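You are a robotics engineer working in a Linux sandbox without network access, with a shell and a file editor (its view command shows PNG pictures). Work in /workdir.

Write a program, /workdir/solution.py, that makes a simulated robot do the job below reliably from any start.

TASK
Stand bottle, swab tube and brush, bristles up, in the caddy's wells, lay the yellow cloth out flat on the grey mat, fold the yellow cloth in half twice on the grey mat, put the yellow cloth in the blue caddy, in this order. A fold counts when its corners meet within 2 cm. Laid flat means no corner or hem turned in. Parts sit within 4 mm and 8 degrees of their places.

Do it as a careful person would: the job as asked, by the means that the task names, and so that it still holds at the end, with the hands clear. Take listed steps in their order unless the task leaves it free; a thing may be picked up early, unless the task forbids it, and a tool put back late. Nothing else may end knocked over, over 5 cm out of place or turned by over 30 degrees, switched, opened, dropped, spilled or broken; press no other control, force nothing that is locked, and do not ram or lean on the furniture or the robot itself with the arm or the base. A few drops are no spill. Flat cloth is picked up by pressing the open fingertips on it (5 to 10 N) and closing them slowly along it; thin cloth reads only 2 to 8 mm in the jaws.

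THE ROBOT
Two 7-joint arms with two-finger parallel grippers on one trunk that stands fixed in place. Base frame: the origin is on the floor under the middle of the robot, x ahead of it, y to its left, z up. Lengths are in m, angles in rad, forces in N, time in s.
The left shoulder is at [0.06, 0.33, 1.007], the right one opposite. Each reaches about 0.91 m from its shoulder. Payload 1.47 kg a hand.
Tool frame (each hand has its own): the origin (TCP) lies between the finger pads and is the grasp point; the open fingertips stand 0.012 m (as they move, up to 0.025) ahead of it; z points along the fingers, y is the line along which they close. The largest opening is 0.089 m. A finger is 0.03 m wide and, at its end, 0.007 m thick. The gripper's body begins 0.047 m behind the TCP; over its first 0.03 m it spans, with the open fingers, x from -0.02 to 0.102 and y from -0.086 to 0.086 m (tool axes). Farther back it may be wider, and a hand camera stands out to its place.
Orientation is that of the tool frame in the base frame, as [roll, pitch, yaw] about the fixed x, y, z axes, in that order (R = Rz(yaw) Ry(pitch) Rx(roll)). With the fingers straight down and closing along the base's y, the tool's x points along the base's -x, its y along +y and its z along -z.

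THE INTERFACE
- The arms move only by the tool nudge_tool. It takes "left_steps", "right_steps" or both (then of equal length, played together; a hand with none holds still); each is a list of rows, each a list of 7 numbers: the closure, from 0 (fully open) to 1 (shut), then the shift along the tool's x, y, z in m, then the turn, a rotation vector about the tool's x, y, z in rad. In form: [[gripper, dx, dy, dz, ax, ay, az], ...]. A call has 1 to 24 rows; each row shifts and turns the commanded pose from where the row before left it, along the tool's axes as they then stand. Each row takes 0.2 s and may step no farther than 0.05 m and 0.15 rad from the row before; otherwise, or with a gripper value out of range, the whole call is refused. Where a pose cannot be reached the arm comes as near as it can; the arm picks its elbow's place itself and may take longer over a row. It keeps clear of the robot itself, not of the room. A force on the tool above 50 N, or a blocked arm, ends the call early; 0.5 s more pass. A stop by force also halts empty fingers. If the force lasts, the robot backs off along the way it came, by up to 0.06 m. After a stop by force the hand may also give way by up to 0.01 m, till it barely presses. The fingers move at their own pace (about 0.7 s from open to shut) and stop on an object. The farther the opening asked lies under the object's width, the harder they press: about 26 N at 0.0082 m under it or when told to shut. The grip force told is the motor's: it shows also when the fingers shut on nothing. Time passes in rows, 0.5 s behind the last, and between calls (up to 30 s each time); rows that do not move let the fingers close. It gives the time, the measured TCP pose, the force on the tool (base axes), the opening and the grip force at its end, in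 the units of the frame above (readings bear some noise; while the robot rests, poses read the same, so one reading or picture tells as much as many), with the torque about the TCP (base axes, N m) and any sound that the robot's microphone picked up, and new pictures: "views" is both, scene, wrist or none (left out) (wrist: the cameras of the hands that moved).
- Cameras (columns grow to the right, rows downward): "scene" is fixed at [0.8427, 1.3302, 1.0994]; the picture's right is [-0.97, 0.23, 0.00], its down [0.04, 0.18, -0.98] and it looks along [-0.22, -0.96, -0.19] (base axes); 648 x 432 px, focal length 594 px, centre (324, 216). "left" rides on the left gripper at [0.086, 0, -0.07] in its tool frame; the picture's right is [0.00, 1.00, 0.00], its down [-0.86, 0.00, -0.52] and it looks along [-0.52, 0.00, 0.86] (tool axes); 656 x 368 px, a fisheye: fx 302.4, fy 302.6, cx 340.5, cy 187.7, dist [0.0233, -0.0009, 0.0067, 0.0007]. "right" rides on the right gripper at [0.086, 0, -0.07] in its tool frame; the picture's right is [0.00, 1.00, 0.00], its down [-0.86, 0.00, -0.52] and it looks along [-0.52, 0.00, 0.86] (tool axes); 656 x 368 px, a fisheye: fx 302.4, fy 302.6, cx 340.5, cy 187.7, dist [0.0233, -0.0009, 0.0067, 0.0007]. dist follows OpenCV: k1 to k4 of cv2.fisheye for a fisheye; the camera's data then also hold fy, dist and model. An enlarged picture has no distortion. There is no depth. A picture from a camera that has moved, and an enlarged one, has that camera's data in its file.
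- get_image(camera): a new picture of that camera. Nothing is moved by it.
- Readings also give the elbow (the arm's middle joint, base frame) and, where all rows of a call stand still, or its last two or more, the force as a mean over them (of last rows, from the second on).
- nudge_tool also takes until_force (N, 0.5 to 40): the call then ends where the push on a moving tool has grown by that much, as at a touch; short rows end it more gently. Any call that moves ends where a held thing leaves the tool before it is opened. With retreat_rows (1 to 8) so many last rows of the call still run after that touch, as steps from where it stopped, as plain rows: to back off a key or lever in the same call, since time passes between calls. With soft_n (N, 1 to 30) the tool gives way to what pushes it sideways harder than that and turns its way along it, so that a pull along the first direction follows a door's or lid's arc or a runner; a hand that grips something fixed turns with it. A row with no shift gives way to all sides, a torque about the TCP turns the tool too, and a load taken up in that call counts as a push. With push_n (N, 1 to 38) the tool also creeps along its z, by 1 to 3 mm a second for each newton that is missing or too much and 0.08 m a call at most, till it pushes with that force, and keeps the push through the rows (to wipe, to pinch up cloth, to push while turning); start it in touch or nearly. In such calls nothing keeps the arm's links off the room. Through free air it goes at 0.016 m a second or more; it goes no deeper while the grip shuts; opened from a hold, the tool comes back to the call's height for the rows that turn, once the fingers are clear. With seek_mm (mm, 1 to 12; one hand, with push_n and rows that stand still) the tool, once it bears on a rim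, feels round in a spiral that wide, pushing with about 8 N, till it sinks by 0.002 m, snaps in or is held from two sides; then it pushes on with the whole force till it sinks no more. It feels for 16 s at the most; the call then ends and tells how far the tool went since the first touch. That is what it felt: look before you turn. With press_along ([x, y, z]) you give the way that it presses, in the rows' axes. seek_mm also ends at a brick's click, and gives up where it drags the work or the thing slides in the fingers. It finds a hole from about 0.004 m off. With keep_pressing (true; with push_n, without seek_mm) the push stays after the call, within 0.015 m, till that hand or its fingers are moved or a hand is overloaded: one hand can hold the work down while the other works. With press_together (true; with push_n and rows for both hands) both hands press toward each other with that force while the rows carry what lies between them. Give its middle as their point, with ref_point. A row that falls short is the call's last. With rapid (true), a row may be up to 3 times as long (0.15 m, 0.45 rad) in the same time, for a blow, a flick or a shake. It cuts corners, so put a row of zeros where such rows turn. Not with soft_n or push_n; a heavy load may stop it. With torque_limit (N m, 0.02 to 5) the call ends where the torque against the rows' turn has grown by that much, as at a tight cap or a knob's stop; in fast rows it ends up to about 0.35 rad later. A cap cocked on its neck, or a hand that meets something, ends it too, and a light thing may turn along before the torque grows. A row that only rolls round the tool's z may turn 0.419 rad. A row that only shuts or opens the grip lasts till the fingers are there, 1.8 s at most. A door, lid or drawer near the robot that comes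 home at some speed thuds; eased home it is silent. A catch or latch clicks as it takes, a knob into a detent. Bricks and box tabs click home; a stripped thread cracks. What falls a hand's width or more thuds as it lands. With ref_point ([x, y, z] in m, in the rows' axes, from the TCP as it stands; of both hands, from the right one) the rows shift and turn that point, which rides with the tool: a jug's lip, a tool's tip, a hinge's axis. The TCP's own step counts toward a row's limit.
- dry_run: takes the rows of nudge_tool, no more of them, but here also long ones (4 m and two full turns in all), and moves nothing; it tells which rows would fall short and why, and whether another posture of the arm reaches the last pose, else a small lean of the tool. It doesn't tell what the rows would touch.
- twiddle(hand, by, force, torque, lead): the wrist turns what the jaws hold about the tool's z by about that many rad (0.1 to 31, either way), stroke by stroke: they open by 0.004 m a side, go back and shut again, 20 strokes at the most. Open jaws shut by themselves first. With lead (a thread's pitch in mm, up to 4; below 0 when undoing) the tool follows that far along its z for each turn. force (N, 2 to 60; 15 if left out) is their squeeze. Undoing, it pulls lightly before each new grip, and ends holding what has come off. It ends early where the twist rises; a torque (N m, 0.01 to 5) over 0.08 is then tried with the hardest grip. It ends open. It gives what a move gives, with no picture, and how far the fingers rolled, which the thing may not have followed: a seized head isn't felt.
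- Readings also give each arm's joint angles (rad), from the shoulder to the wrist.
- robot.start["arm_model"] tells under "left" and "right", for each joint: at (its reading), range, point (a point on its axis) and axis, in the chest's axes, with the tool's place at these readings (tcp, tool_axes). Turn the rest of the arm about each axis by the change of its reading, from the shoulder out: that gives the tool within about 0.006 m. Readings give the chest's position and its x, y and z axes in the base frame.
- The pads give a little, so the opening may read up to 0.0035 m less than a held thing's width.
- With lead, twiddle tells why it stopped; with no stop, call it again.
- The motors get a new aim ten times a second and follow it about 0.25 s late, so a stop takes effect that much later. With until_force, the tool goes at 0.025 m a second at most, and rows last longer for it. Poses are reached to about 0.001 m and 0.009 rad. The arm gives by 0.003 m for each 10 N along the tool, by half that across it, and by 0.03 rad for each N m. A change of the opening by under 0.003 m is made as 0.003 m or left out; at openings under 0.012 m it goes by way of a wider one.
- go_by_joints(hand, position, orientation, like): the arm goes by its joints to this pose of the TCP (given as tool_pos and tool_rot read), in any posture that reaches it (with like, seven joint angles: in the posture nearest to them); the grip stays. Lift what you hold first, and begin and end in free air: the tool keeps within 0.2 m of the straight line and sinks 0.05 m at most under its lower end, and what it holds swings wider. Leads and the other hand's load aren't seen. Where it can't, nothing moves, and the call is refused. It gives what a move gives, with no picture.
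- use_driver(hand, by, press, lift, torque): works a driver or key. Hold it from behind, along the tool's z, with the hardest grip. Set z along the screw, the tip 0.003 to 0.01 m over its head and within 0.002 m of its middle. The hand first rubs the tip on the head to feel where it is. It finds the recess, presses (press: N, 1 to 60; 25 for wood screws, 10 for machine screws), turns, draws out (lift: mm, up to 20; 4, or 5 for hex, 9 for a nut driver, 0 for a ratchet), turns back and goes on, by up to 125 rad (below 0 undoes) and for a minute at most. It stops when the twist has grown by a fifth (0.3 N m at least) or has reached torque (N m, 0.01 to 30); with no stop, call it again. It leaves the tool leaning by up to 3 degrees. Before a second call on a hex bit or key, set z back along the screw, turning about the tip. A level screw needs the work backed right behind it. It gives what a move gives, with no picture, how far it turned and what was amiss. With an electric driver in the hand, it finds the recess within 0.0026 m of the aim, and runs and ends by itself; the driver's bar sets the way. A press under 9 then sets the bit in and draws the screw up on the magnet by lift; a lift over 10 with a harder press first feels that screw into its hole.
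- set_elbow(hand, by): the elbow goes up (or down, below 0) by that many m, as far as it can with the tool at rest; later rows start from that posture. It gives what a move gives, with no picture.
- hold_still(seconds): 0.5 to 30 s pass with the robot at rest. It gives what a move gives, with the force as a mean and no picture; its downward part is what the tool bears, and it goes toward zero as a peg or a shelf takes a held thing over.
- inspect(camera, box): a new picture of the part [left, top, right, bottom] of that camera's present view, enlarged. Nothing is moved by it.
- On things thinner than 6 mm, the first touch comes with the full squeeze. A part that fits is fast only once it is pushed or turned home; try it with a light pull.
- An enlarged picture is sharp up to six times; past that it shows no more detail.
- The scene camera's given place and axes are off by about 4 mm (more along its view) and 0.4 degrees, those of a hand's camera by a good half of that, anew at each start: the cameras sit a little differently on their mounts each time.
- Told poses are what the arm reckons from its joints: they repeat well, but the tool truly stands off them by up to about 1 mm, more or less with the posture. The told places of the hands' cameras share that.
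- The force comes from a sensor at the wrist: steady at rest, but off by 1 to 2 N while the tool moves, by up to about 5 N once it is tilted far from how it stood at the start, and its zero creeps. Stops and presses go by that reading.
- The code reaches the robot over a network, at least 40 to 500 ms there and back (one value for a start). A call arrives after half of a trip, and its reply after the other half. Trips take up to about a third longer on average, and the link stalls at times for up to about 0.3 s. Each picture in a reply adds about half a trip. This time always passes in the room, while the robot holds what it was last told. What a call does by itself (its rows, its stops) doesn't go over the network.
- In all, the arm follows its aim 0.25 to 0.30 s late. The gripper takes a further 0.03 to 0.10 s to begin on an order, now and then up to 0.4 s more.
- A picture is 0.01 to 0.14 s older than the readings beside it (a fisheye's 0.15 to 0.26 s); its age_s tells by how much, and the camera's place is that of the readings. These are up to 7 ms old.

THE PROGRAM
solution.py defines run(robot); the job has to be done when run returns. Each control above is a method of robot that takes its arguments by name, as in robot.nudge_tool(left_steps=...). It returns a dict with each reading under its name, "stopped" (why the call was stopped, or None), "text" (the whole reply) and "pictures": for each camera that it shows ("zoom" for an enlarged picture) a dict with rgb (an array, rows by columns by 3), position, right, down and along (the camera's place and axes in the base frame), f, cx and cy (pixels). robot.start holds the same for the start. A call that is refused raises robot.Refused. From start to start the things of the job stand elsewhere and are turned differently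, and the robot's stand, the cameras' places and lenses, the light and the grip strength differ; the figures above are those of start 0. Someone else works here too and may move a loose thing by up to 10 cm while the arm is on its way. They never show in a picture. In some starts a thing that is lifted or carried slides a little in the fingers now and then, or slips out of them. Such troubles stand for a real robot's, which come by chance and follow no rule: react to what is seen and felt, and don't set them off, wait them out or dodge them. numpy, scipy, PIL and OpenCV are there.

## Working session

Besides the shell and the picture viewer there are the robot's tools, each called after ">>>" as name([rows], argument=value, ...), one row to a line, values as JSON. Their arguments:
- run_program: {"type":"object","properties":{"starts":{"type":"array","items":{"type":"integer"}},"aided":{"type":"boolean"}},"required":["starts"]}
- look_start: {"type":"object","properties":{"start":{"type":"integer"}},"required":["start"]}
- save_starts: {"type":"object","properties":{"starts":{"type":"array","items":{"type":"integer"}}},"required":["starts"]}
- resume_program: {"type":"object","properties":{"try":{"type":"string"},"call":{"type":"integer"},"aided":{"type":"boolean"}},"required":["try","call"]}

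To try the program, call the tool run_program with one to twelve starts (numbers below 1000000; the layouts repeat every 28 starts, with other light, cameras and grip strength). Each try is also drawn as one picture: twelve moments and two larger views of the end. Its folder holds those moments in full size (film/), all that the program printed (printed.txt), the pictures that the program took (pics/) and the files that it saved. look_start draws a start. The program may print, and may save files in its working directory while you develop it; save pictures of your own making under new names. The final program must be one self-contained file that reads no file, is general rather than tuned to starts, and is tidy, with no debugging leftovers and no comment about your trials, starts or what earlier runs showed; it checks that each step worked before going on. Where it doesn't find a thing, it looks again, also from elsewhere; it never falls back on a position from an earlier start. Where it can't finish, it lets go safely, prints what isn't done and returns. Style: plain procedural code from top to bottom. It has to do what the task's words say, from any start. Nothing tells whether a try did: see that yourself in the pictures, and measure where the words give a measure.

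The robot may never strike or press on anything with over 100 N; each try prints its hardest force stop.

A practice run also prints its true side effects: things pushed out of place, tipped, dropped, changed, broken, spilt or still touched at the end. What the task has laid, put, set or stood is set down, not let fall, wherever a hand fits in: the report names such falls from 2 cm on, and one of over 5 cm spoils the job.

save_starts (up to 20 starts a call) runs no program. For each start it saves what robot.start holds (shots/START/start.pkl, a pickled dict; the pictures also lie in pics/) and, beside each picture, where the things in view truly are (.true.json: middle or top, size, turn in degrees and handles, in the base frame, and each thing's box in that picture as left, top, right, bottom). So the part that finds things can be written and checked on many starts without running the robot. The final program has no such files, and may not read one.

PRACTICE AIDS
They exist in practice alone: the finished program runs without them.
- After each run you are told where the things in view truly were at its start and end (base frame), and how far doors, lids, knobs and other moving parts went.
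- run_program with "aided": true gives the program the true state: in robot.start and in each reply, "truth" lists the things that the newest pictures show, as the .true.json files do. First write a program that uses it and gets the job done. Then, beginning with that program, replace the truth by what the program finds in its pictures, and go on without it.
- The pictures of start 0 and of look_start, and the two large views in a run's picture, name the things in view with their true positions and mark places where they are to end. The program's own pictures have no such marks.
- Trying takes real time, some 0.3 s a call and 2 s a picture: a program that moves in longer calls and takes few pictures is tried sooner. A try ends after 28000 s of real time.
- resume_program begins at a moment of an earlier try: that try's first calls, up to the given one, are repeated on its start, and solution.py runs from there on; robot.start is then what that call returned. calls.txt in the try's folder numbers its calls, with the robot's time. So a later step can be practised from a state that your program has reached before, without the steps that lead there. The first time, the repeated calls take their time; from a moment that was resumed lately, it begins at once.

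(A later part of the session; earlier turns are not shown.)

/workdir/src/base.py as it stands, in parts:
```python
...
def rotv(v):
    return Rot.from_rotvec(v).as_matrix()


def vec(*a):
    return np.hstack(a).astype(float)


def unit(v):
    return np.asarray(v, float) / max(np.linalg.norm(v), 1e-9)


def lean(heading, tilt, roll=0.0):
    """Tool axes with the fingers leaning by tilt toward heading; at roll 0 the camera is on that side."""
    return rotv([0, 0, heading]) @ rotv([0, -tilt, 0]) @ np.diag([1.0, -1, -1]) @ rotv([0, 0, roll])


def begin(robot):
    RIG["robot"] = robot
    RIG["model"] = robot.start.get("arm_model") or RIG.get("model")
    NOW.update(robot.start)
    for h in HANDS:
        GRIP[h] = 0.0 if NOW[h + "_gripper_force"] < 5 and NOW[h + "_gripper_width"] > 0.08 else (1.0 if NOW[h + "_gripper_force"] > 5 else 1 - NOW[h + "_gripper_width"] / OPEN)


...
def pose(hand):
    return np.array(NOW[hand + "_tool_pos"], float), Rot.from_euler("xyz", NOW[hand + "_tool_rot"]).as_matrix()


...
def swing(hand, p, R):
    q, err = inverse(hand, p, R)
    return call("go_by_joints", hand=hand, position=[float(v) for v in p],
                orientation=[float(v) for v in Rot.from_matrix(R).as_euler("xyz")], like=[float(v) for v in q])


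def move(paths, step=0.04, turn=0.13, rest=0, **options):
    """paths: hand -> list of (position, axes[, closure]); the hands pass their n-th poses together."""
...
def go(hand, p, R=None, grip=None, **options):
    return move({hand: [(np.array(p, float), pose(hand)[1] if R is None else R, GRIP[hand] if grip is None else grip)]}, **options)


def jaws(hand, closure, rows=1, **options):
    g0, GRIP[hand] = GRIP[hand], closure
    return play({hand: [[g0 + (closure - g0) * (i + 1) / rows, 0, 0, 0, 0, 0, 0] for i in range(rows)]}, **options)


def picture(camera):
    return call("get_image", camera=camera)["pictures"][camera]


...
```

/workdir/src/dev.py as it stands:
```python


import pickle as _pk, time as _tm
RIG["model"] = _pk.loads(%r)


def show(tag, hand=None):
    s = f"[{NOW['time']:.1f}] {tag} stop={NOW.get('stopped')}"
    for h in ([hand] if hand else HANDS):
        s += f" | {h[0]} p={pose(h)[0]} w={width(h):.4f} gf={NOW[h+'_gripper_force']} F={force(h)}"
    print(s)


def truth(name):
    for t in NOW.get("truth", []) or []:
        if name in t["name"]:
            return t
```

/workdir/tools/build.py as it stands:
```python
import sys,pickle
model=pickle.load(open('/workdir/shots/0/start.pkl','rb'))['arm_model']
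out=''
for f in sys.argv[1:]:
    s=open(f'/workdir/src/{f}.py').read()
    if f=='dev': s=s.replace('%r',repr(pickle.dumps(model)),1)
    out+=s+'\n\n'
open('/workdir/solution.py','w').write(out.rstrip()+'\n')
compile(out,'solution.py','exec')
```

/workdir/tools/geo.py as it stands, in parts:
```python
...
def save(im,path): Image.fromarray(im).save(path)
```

```bash
cd /workdir; ls runs/003_start0 runs/003_start0/pics runs/003_start0/film; cat runs/003_start0/calls.txt | cut -c1-150; head -c 5000 runs/003_start0/printed.txt | grep -v '^left_\|^chest' | cut -c1-400
cat > tools/mont.py <<'E'
import sys
from PIL import Image, ImageDraw
def mont(files,out,cols=3,w=640):
    ims=[Image.open(f).convert('RGB') for f in files]
    ims=[i.resize((w,int(i.height*w/i.width))) for i in ims]
    rows=[ims[i:i+cols] for i in range(0,len(ims),cols)]
    H=sum(max(i.height for i in r) for r in rows)
    m=Image.new('RGB',(w*min(cols,len(ims)),H)); y=0;k=0
    for r in rows:
        for j,i in enumerate(r):
            m.paste(i,(j*w,y)); ImageDraw.Draw(m).text((j*w+3,y+3),files[k].split('/')[-1],fill=(255,0,255)); k+=1
        y+=max(i.height for i in r)
    m.save(out,quality=90)
if __name__=='__main__':
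    mont(sys.argv[3:],'/workdir/out/m.jpg',int(sys.argv[1]),int(sys.argv[2]))
E
python3 tools/mont.py 3 640 $(ls runs/003_start0/pics/*.png | grep -v /000_)
```

```text
runs/003_start0:
calls.txt
film
film.png
pics
printed.txt
solution.py

runs/003_start0/film:
00_0s.png
01_6s.png
02_6s.png
03_12s.png
04_12s.png
05_18s.png
06_18s.png
07_21s.png
08_21s.png
09_27s.png
10_27s.png
11_28s.png

runs/003_start0/pics:
000_left.json
000_left.png
000_right.json
000_right.png
000_scene.json
000_scene.png
002_right.json
002_right.png
003_zoom.json
003_zoom.png
006_right.json
006_right.png
008_left.json
008_left.png
011_left.json
011_left.png
012_zoom.json
012_zoom.png
019_scene.json
019_scene.png
020_right.json
020_right.png
1 3.7 s go_by_joints
2 3.8 s get_image
3 3.9 s inspect
4 5.6 s nudge_tool
5 5.7 s get_image
6 9.7 s go_by_joints
7 9.8 s get_image
8 11.6 s nudge_tool
9 11.7 s get_image
10 11.9 s inspect
11 14.3 s nudge_tool
12 15.8 s nudge_tool
13 18.2 s nudge_tool
14 19.7 s nudge_tool
15 21.4 s nudge_tool
16 21.5 s get_image
17 21.6 s get_image
18 22.6 s nudge_tool
19 24.3 s nudge_tool
20 25.2 s nudge_tool
21 27.0 s nudge_tool
22 28.2 s nudge_tool
[{'name': 'flux cleaner bottle', 'centre': [0.562, 0.318, 0.79], 'size': [0.04, 0.04, 0.101], 'yaw': -102.0, 'tilt': 0, 'foot_top_z': [0.74, 0.841]}, {'name': 'swab tube', 'centre': [0.628, 0.515, 0.784], 'size': [0.027, 0.027, 0.088], 'yaw': -175.0, 'tilt': 0, 'foot_top_z': [0.74, 0.828]}, {'name': 'flux brush', 'centre': [0.564, 0.432, 0.747], 'size': [0.015, 0.015, 0.128], 'yaw': 179.0, 'tilt':
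[3.7] swing stop=None | r p=[ 0.7001 -0.2403  0.9803] w=0.0887 gf=0.0 F=[-0.5 -0.4 -0.1]
time: 3.7
right_tool_pos: [0.7001, -0.2403, 0.9803]
right_tool_rot: [-3.14, -0.501, 0.103]
right_ft_force: [-0.5, -0.4, -0.1]
right_moment: [0.06, -0.06, 0.01]
right_gripper_width: 0.0887
right_gripper_force: 0.0
right_joint angles: [0.188, 0.272, -0.051, 1.855, -0.009, 0.515, 0.047]
right_elbow: [0.1882, -0.3079, 1.275]
{'position': array([ 0.7414, -0.2358,  1.0835]), 'right': array([ 0.1046, -0.9945, -0.    ]), 'down': array([-0.9936, -0.1046,  0.0439]), 'along': array([-0.0437, -0.0045, -0.999 ]), 'f': 902.5, 'cx': 329.7, 'cy': 560.7, 'age_s': 0.205, 'rgb': (656, 656, 3)}
[5.6] go stop=None | r p=[ 0.7999 -0.2406  0.8788] w=0.0887 gf=0.0 F=[-0.3  0.   0.2]
time: 5.6
right_tool_pos: [0.7999, -0.2406, 0.8788]
right_tool_rot: [-3.139, -0.501, 0.096]
right_ft_force: [-0.3, 0.0, 0.2]
right_moment: [0.0, -0.02, -0.02]
right_gripper_width: 0.0887
right_gripper_force: 0.0
right_joint angles: [0.148, 0.73, -0.033, 1.447, 0.016, 0.464, 0.021]
right_elbow: [0.2921, -0.2969, 1.19]
right joints allow a turn about the tool's z of: [3.491, -3.665]
[9.7] swing stop=None | l p=[0.7399 0.3999 0.9498] w=0.0887 gf=0.1 F=[ 0.1 -0.4 -0.5]
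[11.6] go stop=None | l p=[0.5702 0.3999 0.9192] w=0.0887 gf=0.0 F=[ 0.2 -0.3  0.1]
[14.3] go stop=None | r p=[0.6195 0.     0.8801] w=0.0887 gf=0.1 F=[-0.3  0.1  0. ]
[15.8] go stop=None | r p=[ 0.6196 -0.0005  0.7801] w=0.0887 gf=0.0 F=[ 0.   0.1 -0.1]
[18.2] touch open stop=stopped in row 9 (right hand): the force on the tool changed by as much as was asked; the commanded pose now lies on the row's line, as far along as the tool got | r p=[0.621  0.     0.7544] w=0.0887 gf=0.0 F=[-0.3  0.   0.5]
time: 18.2
right_tool_pos: [0.621, 0.0, 0.7544]
right_tool_rot: [-3.141, 0.005, 0.497]
right_ft_force: [-0.3, 0.0, 0.5]
right_moment: [0.02, -0.06, 0.0]
right_gripper_width: 0.0887
right_gripper_force: 0.0
right_joint angles: [0.471, 0.883, 0.086, 1.358, -0.082, 0.909, 0.079]
right_elbow: [0.2892, -0.2078, 1.1532]
right joints allow a turn about the tool's z of: [3.316, -3.491]
stopped in row 9 (right hand): the force on the tool changed by as much as was asked; the commanded pose now lies on the row's line, as far along as the tool got
[19.7] go stop=None | r p=[0.6193 0.     0.7797] w=0.0000 gf=17.2 F=[-0.3 -0.1 -0.2]
[21.4] touch shut stop=stopped in row 6 (right hand): the force on the tool changed by as much as was asked; the commanded pose now lies on the row's line, as far along as the tool got | r p=[0.6202 0.0006 0.7666] w=0.0000 gf=17.1 F=[0.  0.  0.4]
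[22.6] go stop=None | r p=[ 0.6196 -0.0016  0.7794] w=0.0445 gf=0.0 F=[-0.4 -0.2 -0.4]
[24.3] touch half stop=stopped in row 6 (right hand): the force on the tool changed by as much as was asked; the commanded pose now lies on the 
```

View /workdir/out/m.jpg

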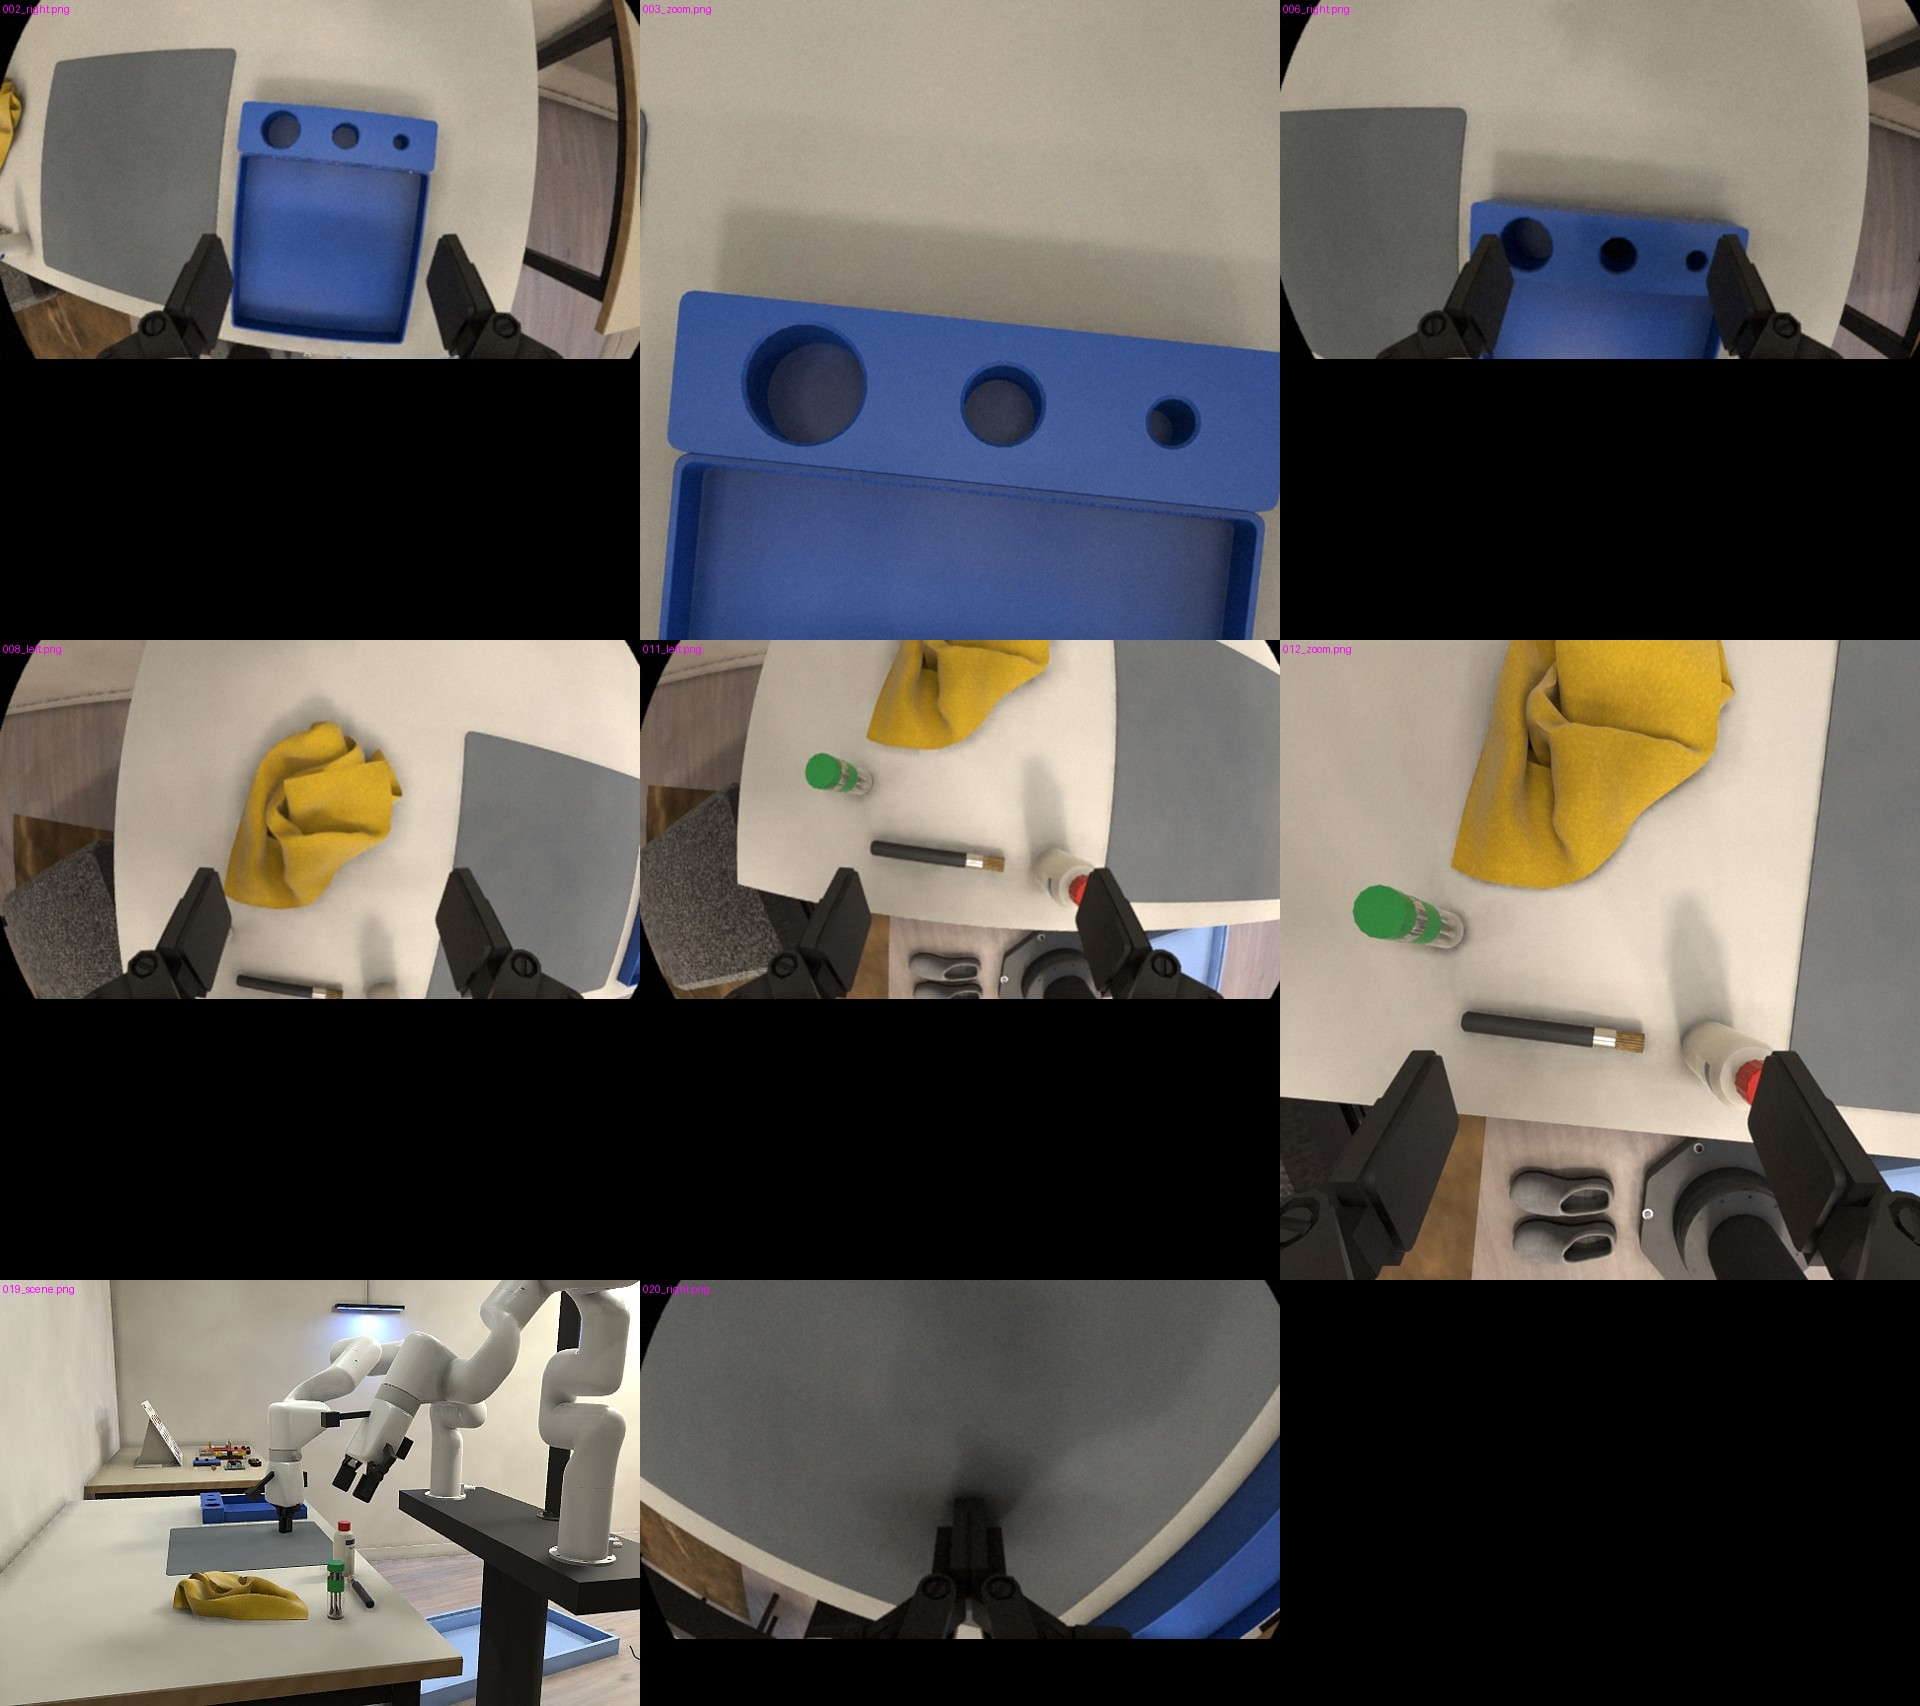

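```bash
cd /workdir; cat > src/e2.py <<'E'
def cl(tag):
    t=truth('cloth')
    if t: print('   ',tag,'own',t.get('own_corners'),'open',t.get('lies_open'),'top',t.get('top_z'), {k:v for k,v in t.items() if k not in ('name','centre','corners','own_corners','lies_open','top_z','box')})
def run(robot):
    begin(robot)
    t0=_tm.time()
    c=[t for t in robot.start['truth'] if 'cloth' in t['name']][0]
    k=np.array(c['own_corners'][3]); m=np.array(c['centre'])
    d=unit((m-k)[:2]); a=np.arctan2(d[1],d[0])
    p=k[:2]+0.022*d
    swing('right',vec(0.62,-0.05,1.0),lean(1.0,1.2))
    swing('left',vec(p,0.90),lean(a,0)); picture('left'); 
    go('left',vec(p,0.785),grip=0.55); picture('left')
    go('left',vec(p,0.75),until_force=3,step=0.004); show('touch','left')
    jaws('left',0.55,rows=4,push_n=7); show('press','left')
    jaws('left',1,rows=10,push_n=7); show('pinch','left'); picture('left'); cl('pinched')
    go('left',vec(p,0.82),step=0.02); show('up','left'); picture('left'); picture('scene'); cl('up')
    go('left',vec(0.70,0.42,0.98),step=0.03); show('up','left'); picture('scene'); cl('up')
    go('left',vec(0.70,0.40,1.2),lean(0,0.8),step=0.03); show('up','left'); picture('scene'); cl('up')
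    go('left',vec(0.70,0.22,1.2),lean(0,0.8),step=0.02,rest=5); show('up','left'); picture('scene'); picture('right'); cl('up')
    print(_tm.time()-t0)
E
python3 tools/build.py base dev e2
```

```text
(no output)
```

>>> run_program(starts=[7], aided=true)

```text
start 7: the program ran to its end; ended at 36 s after 19 calls; force stops 0; side effects: none; picture: runs/004_start7/film.png
truly, at the start (base frame, m): flux cleaner bottle middle [0.537, 0.303, 0.79], turned -100.0 degrees; swab tube middle [0.56, 0.393, 0.784], turned -103.0 degrees; flux brush middle [0.549, 0.502, 0.747], turned 166.0 degrees; yellow cloth middle [0.773, 0.41, 0.759], its own corners [[0.795, 0.468, 0.741], [0.843, 0.36, 0.741], [0.84, 0.365, 0.768], [0.649, 0.47, 0.741]], 27% lying open; grey mat top [0.71, 0.08, 0.742], turned -90.0 degrees; blue caddy top [0.647, -0.24, 0.744], turned -90.0 degrees; blue caddy middle [0.675, -0.24, 0.76], turned -90.0 degrees
truly, at the end (base frame, m): flux cleaner bottle middle [0.537, 0.303, 0.79], turned -100.0 degrees; swab tube middle [0.56, 0.393, 0.784], turned -103.0 degrees; flux brush middle [0.549, 0.502, 0.747], turned 166.0 degrees; yellow cloth middle [0.771, 0.41, 0.759], its own corners [[0.795, 0.468, 0.741], [0.843, 0.36, 0.741], [0.834, 0.353, 0.769], [0.644, 0.482, 0.741]], 28% lying open; grey mat top [0.71, 0.08, 0.742], turned -90.0 degrees; blue caddy top [0.647, -0.24, 0.744], turned -90.0 degrees; blue caddy middle [0.675, -0.24, 0.76], turned -90.0 degrees
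[12.7] touch stop=stopped in row 7 (left hand): the force on the tool changed by as much as was asked; the commanded pose now lies on the row's line, as far along as the tool got | l p=[0.6687 0.4612 0.7661] w=0.0400 gf=0.6 F=[ 0.1 -0.5  0.8]
[14.3] press stop=None | l p=[0.6694 0.4614 0.7656] w=0.0405 gf=1.2 F=[-2.5 -0.1  7.5]
[22.1] pinch stop=None | l p=[0.6706 0.4602 0.7664] w=0.0008 gf=1.8 F=[-0.3 -1.6  6.8]
    pinched own [[0.795, 0.468, 0.741], [0.843, 0.36, 0.741], [0.833, 0.352, 0.769], [0.649, 0.483, 0.741]] open 0.27 top 0.796 {}
[23.9] up stop=None | l p=[0.6668 0.4606 0.8146] w=0.0000 gf=0.1 F=[-0.4 -0.5 -0.4]
    up own [[0.795, 0.468, 0.741], [0.843, 0.36, 0.741], [0.834, 0.353, 0.769], [0.644, 0.482, 0.741]] open 0.28 top 0.796 {}
[27.5] up stop=None | l p=[0.7005 0.4202 0.9797] w=0.0000 gf=0.0 F=[-0.1  0.1  0.1]
    up own [[0.795, 0.468, 0.741], [0.843, 0.36, 0.741], [0.834, 0.353, 0.769], [0.644, 0.482, 0.741]] open 0.28 top 0.796 {}
[30.5] up stop=None | l p=[0.7001 0.3996 1.1996] w=0.0000 gf=0.0 F=[-0.3 -0.9  0. ]
    up own [[0.795, 0.468, 0.741], [0.843, 0.36, 0.741], [0.834, 0.353, 0.769], [0.644, 0.482, 0.741]] open 0.28 top 0.796 {}
[35.3] up stop=None | l p=[0.7008 0.2197 1.2007] w=0.0000 gf=0.1 F=[-0.3 -1.  -0.3]
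    up own [[0.795, 0.468, 0.741], [0.843, 0.36, 0.741], [0.834, 0.353, 0.769], [0.644, 0.482, 0.741]] open 0.28 top 0.796 {}
65.2736828327179
```

```bash
cd /workdir; R=$(ls -d runs/* | tail -1); python3 tools/mont.py 3 600 $(ls $R/pics/*.png | grep -v /000_)
```

```text
(no output)
```

View /workdir/out/m.jpg

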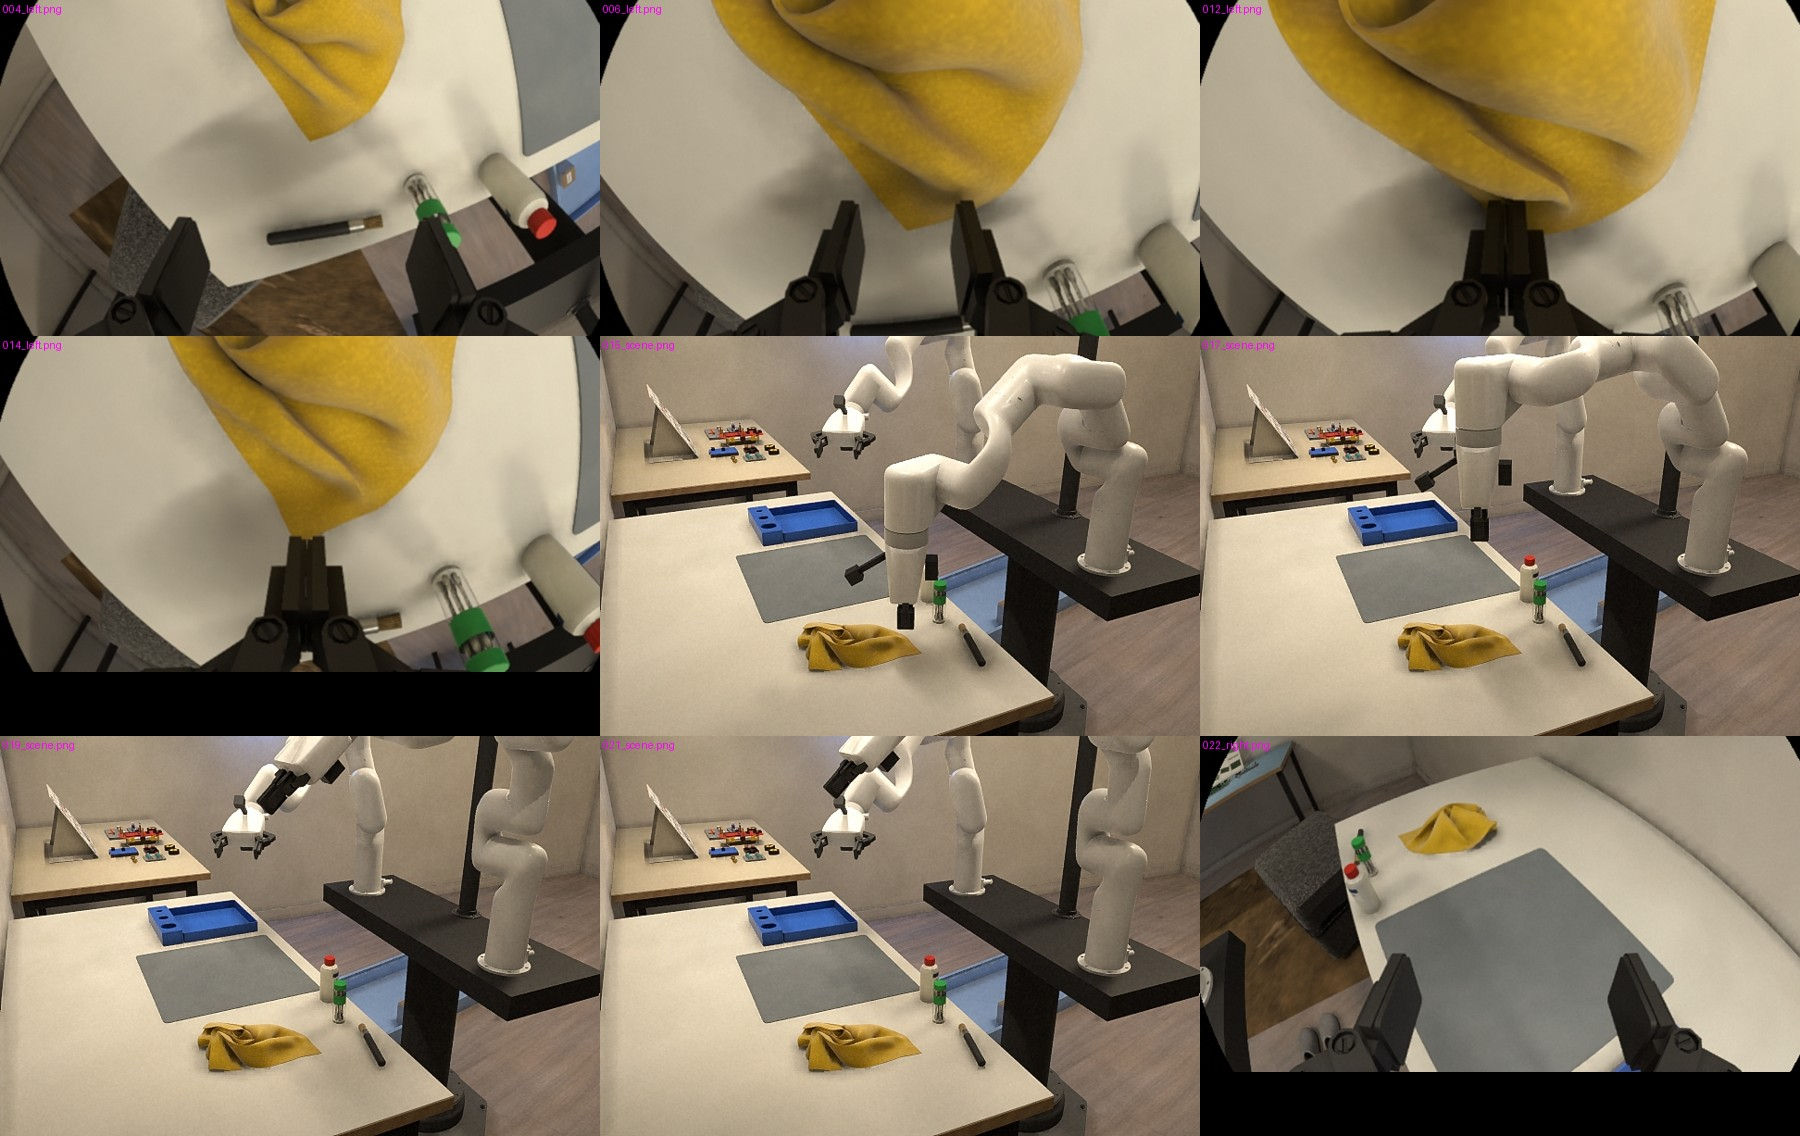

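```bash
cd /workdir; cat >> src/dev.py <<'E'


def cl(tag):
    t=truth('cloth')
    if t: print('   ',tag,'own',str(t.get('own_corners')).replace(' ',''),'open',t.get('lies_open'),'top',t.get('top_z'), {k:v for k,v in t.items() if k not in ('name','centre','corners','own_corners','lies_open','top_z','box')} or '')
    return t
E
cat > src/e2.py <<'E'
def pinch(h,p,R,g0,push=7,rows=10):
    go(h,vec(p,0.81),R,grip=g0)
    go(h,vec(p,0.78),R,grip=g0)
    go(h,vec(p,0.745),until_force=3,step=0.004)
    jaws(h,g0,rows=2,push_n=push)
    jaws(h,1,rows=rows,push_n=push); show('pinch',h)
    jaws(h,1,rows=2); show('pinch',h)
def run(robot):
    begin(robot)
    t0=_tm.time()
    swing('right',vec(0.62,-0.05,1.0),lean(1.0,1.2))
    swing('left',vec(0.65,0.45,0.90),lean(0,0)); picture('left'); 
    for ins,roll,g0 in [(0.035,np.pi/2,0.45),(0.04,0,0.45),(0.05,0,0.2)]:
        c=cl('before')
        k=np.array(c['own_corners'][3]); m=np.array(c['centre'])
        d=unit((m-k)[:2]); a=np.arctan2(d[1],d[0])
        p=k[:2]+ins*d
        pinch('left',p,lean(a,0,-roll),g0); picture('left')
        go('left',vec(p,0.82),step=0.02); show('up','left'); picture('left'); c=cl('up')
        if c['own_corners'][3][2]>0.76: break
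    go('left',vec(0.70,0.42,0.98),step=0.03); show('up','left'); picture('scene'); cl('up')
    go('left',vec(0.70,0.40,1.2),lean(0,0.8,-roll),step=0.03); show('up','left'); picture('scene'); cl('up')
    go('left',vec(0.70,0.22,1.2),step=0.02,rest=5); show('up','left'); picture('scene'); picture('right'); cl('up')
    print(_tm.time()-t0)
E
python3 tools/build.py base dev e2
```

```text
(no output)
```

>>> run_program(starts=[7], aided=true)

```text
start 7: the program ran to its end; ended at 38 s after 19 calls; force stops 0; side effects: kit cloth is still touched; picture: runs/005_start7/film.png
truly, at the start (base frame, m): flux cleaner bottle middle [0.537, 0.303, 0.79], turned -100.0 degrees; swab tube middle [0.56, 0.393, 0.784], turned -103.0 degrees; flux brush middle [0.549, 0.502, 0.747], turned 166.0 degrees; yellow cloth middle [0.773, 0.41, 0.759], its own corners [[0.795, 0.468, 0.741], [0.843, 0.36, 0.741], [0.84, 0.365, 0.768], [0.649, 0.47, 0.741]], 27% lying open; grey mat top [0.71, 0.08, 0.742], turned -90.0 degrees; blue caddy top [0.647, -0.24, 0.744], turned -90.0 degrees; blue caddy middle [0.675, -0.24, 0.76], turned -90.0 degrees
truly, at the end (base frame, m): flux cleaner bottle middle [0.537, 0.303, 0.79], turned -100.0 degrees; swab tube middle [0.56, 0.393, 0.784], turned -103.0 degrees; flux brush middle [0.549, 0.502, 0.747], turned 166.0 degrees; yellow cloth middle [0.72, 0.21, 1.03], its own corners [[0.663, 0.246, 0.953], [0.739, 0.186, 0.842], [0.739, 0.149, 0.973], [0.719, 0.231, 1.161]], 14% lying open; grey mat top [0.71, 0.08, 0.742], turned -90.0 degrees; blue caddy middle [0.675, -0.24, 0.76], turned -90.0 degrees
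    before own [[0.795,0.468,0.741],[0.843,0.36,0.741],[0.84,0.365,0.768],[0.649,0.47,0.741]] open 0.27 top 0.795 
[24.3] pinch stop=None | l p=[0.6834 0.455  0.7667] w=0.0032 gf=7.6 F=[ 0.8 -0.5  6.8]
[25.5] pinch stop=None | l p=[0.6834 0.455  0.7667] w=0.0032 gf=7.2 F=[ 0.8 -0.6  6.9]
[27.4] up stop=None | l p=[0.6786 0.4548 0.8138] w=0.0032 gf=7.6 F=[ 0.2 -0.1 -0.2]
    up own [[0.795,0.469,0.741],[0.843,0.36,0.741],[0.835,0.361,0.774],[0.678,0.47,0.769]] open 0.25 top 0.809 
[29.9] up stop=None | l p=[0.6995 0.4205 0.98  ] w=0.0032 gf=7.2 F=[-0.1  0.1 -0.1]
    up own [[0.735,0.503,0.741],[0.826,0.343,0.767],[0.732,0.363,0.755],[0.696,0.437,0.937]] open 0.26 top 0.974 
[32.8] up stop=None | l p=[0.7005 0.4004 1.1992] w=0.0032 gf=6.9 F=[ 0.  -0.8 -0.7]
    up own [[0.673,0.434,0.951],[0.734,0.372,0.842],[0.733,0.338,0.972],[0.718,0.411,1.161]] open 0.15 top 1.195 
[37.0] up stop=None | l p=[0.7014 0.2213 1.2001] w=0.0032 gf=6.9 F=[-0.1 -1.  -0.1]
    up own [[0.669,0.252,0.952],[0.732,0.187,0.843],[0.739,0.158,0.972],[0.719,0.231,1.161]] open 0.14 top 1.195 
114.41921877861023
```

```bash
cd /workdir; R=$(ls -d runs/* | tail -1); python3 tools/mont.py 3 600 $(ls $R/pics/*.png | grep -v /000_)
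```

```text
(no output)
```

View /workdir/out/m.jpg

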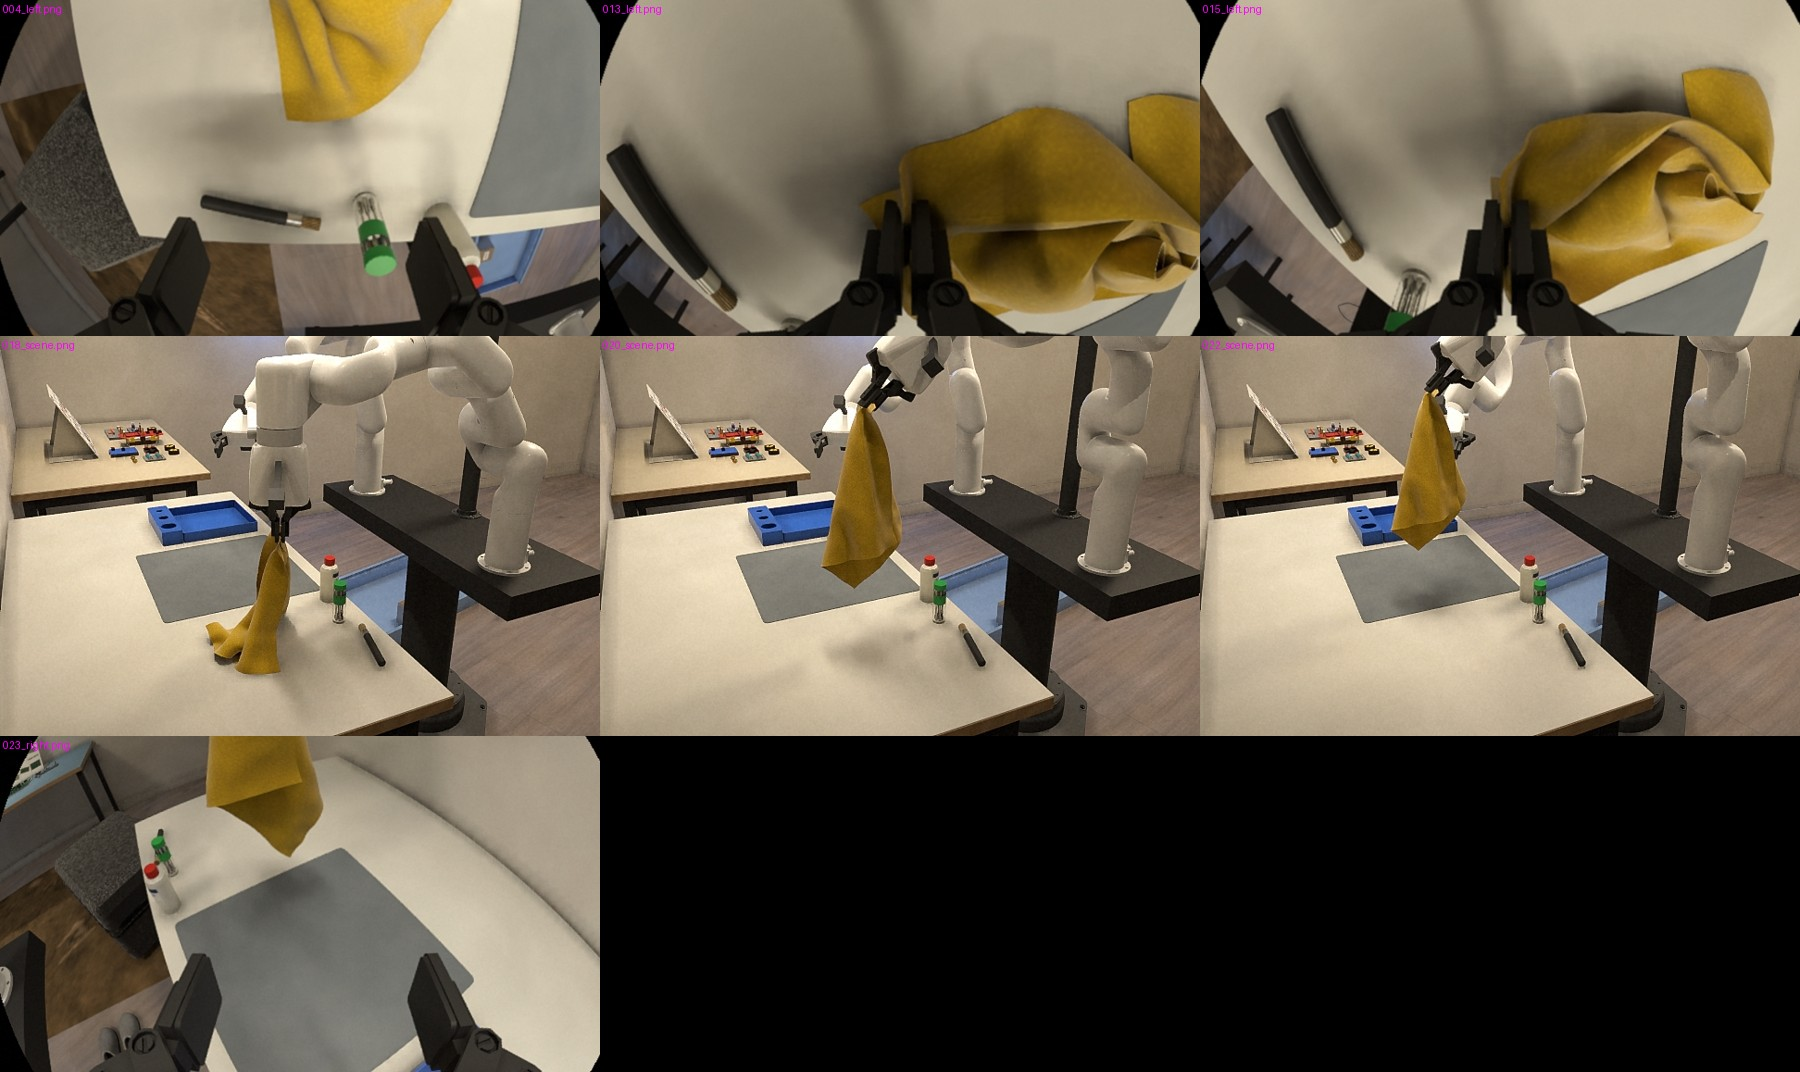

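```bash
cd /workdir; cat > src/e3.py <<'E'
def run(robot):
    begin(robot)
    t0=_tm.time()
    R0=pose('left')[1]
    go('right',vec(0.50,-0.22,1.0),lean(0.9,1.2))
    for name,R in [('a',lean(-np.pi/2,0)@np.eye(3)),]:
        pass
    base=lean(0,0,-np.pi/2)
    for yaw,dirn in [(np.pi/2,1),(np.pi/2,-1),(0,1)]:
        R=rotv([0,0,-yaw])@base
        y0,y1=(0.05,0.42) if dirn>0 else (0.45,0.08)
        go('left',vec(0.60,y0,1.14),rotv([0,-0.25,0])@R,step=0.03,rest=5); picture('right'); cl('hang')
        move({'left':[(vec(0.62,y0+(y1-y0)*0.15,1.05),R),(vec(0.64,y1,0.785),R)]},step=0.02)
        picture('scene'); picture('right'); cl('laid')
        go('left',vec(0.62,(y0+y1)/2,1.12),rotv([0,-0.25,0])@R,step=0.03)
    print(_tm.time()-t0)
E
python3 tools/build.py base dev e3
```

```text
(no output)
```

>>> resume_program(try="runs/005_start7", call=19, aided=true)

```text
start 7: the program ran to its end; ended at 88 s after 22 calls; force stops 0; side effects: kit cloth is still touched; picture: runs/006_start7/film.png
truly, at the start (base frame, m): flux cleaner bottle middle [0.537, 0.303, 0.79], turned -100.0 degrees; swab tube middle [0.56, 0.393, 0.784], turned -103.0 degrees; flux brush middle [0.549, 0.502, 0.747], turned 166.0 degrees; yellow cloth middle [0.773, 0.41, 0.759], its own corners [[0.795, 0.468, 0.741], [0.843, 0.36, 0.741], [0.84, 0.365, 0.768], [0.649, 0.47, 0.741]], 27% lying open; grey mat top [0.71, 0.08, 0.742], turned -90.0 degrees; blue caddy top [0.647, -0.24, 0.744], turned -90.0 degrees; blue caddy middle [0.675, -0.24, 0.76], turned -90.0 degrees
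truly, at the end (base frame, m): flux cleaner bottle middle [0.537, 0.303, 0.79], turned -100.0 degrees; swab tube middle [0.562, 0.329, 0.753], turned 20.0 degrees; flux brush middle [0.549, 0.502, 0.747], turned 166.0 degrees; yellow cloth middle [0.63, 0.222, 0.941], its own corners [[0.576, 0.277, 0.865], [0.618, 0.227, 0.754], [0.701, 0.175, 0.897], [0.619, 0.247, 1.077]], 14% lying open; grey mat top [0.71, 0.08, 0.742], turned -90.0 degrees; blue caddy top [0.647, -0.24, 0.744], turned -90.0 degrees; blue caddy middle [0.675, -0.24, 0.76], turned -90.0 degrees
    hang own [[0.655,0.129,0.899],[0.591,0.021,0.769],[0.553,0.0,0.903],[0.624,0.06,1.101]] open 0.15 top 1.134 
    laid own [[0.69,0.19,0.743],[0.594,0.099,0.743],[0.545,0.214,0.743],[0.656,0.426,0.741]] open 0.43 top 0.779 
    hang own [[0.659,0.513,0.897],[0.601,0.409,0.77],[0.553,0.372,0.907],[0.624,0.459,1.102]] open 0.14 top 1.135 
    laid own [[0.719,0.297,0.747],[0.612,0.349,0.741],[0.562,0.291,0.741],[0.657,0.098,0.752]] open 0.39 top 0.785 
    hang own [[0.552,0.082,0.883],[0.618,0.058,0.785],[0.649,-0.059,0.92],[0.6,0.063,1.096]] open 0.14 top 1.132 
    laid own [[0.593,0.282,0.741],[0.657,0.104,0.743],[0.661,0.187,0.747],[0.632,0.431,0.744]] open 0.39 top 0.78 
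220.4231152534485
```

```bash
cd /workdir; R=$(ls -d runs/* | tail -1); ls $R/pics/*.png; python3 tools/mont.py 3 600 $(ls $R/pics/*.png | tail -9)
```

```text
runs/006_start7/pics/025_right.png
runs/006_start7/pics/029_right.png
runs/006_start7/pics/033_scene.png
runs/006_start7/pics/034_right.png
runs/006_start7/pics/038_right.png
runs/006_start7/pics/042_scene.png
runs/006_start7/pics/043_right.png
runs/006_start7/pics/047_right.png
runs/006_start7/pics/051_scene.png
runs/006_start7/pics/052_right.png
```

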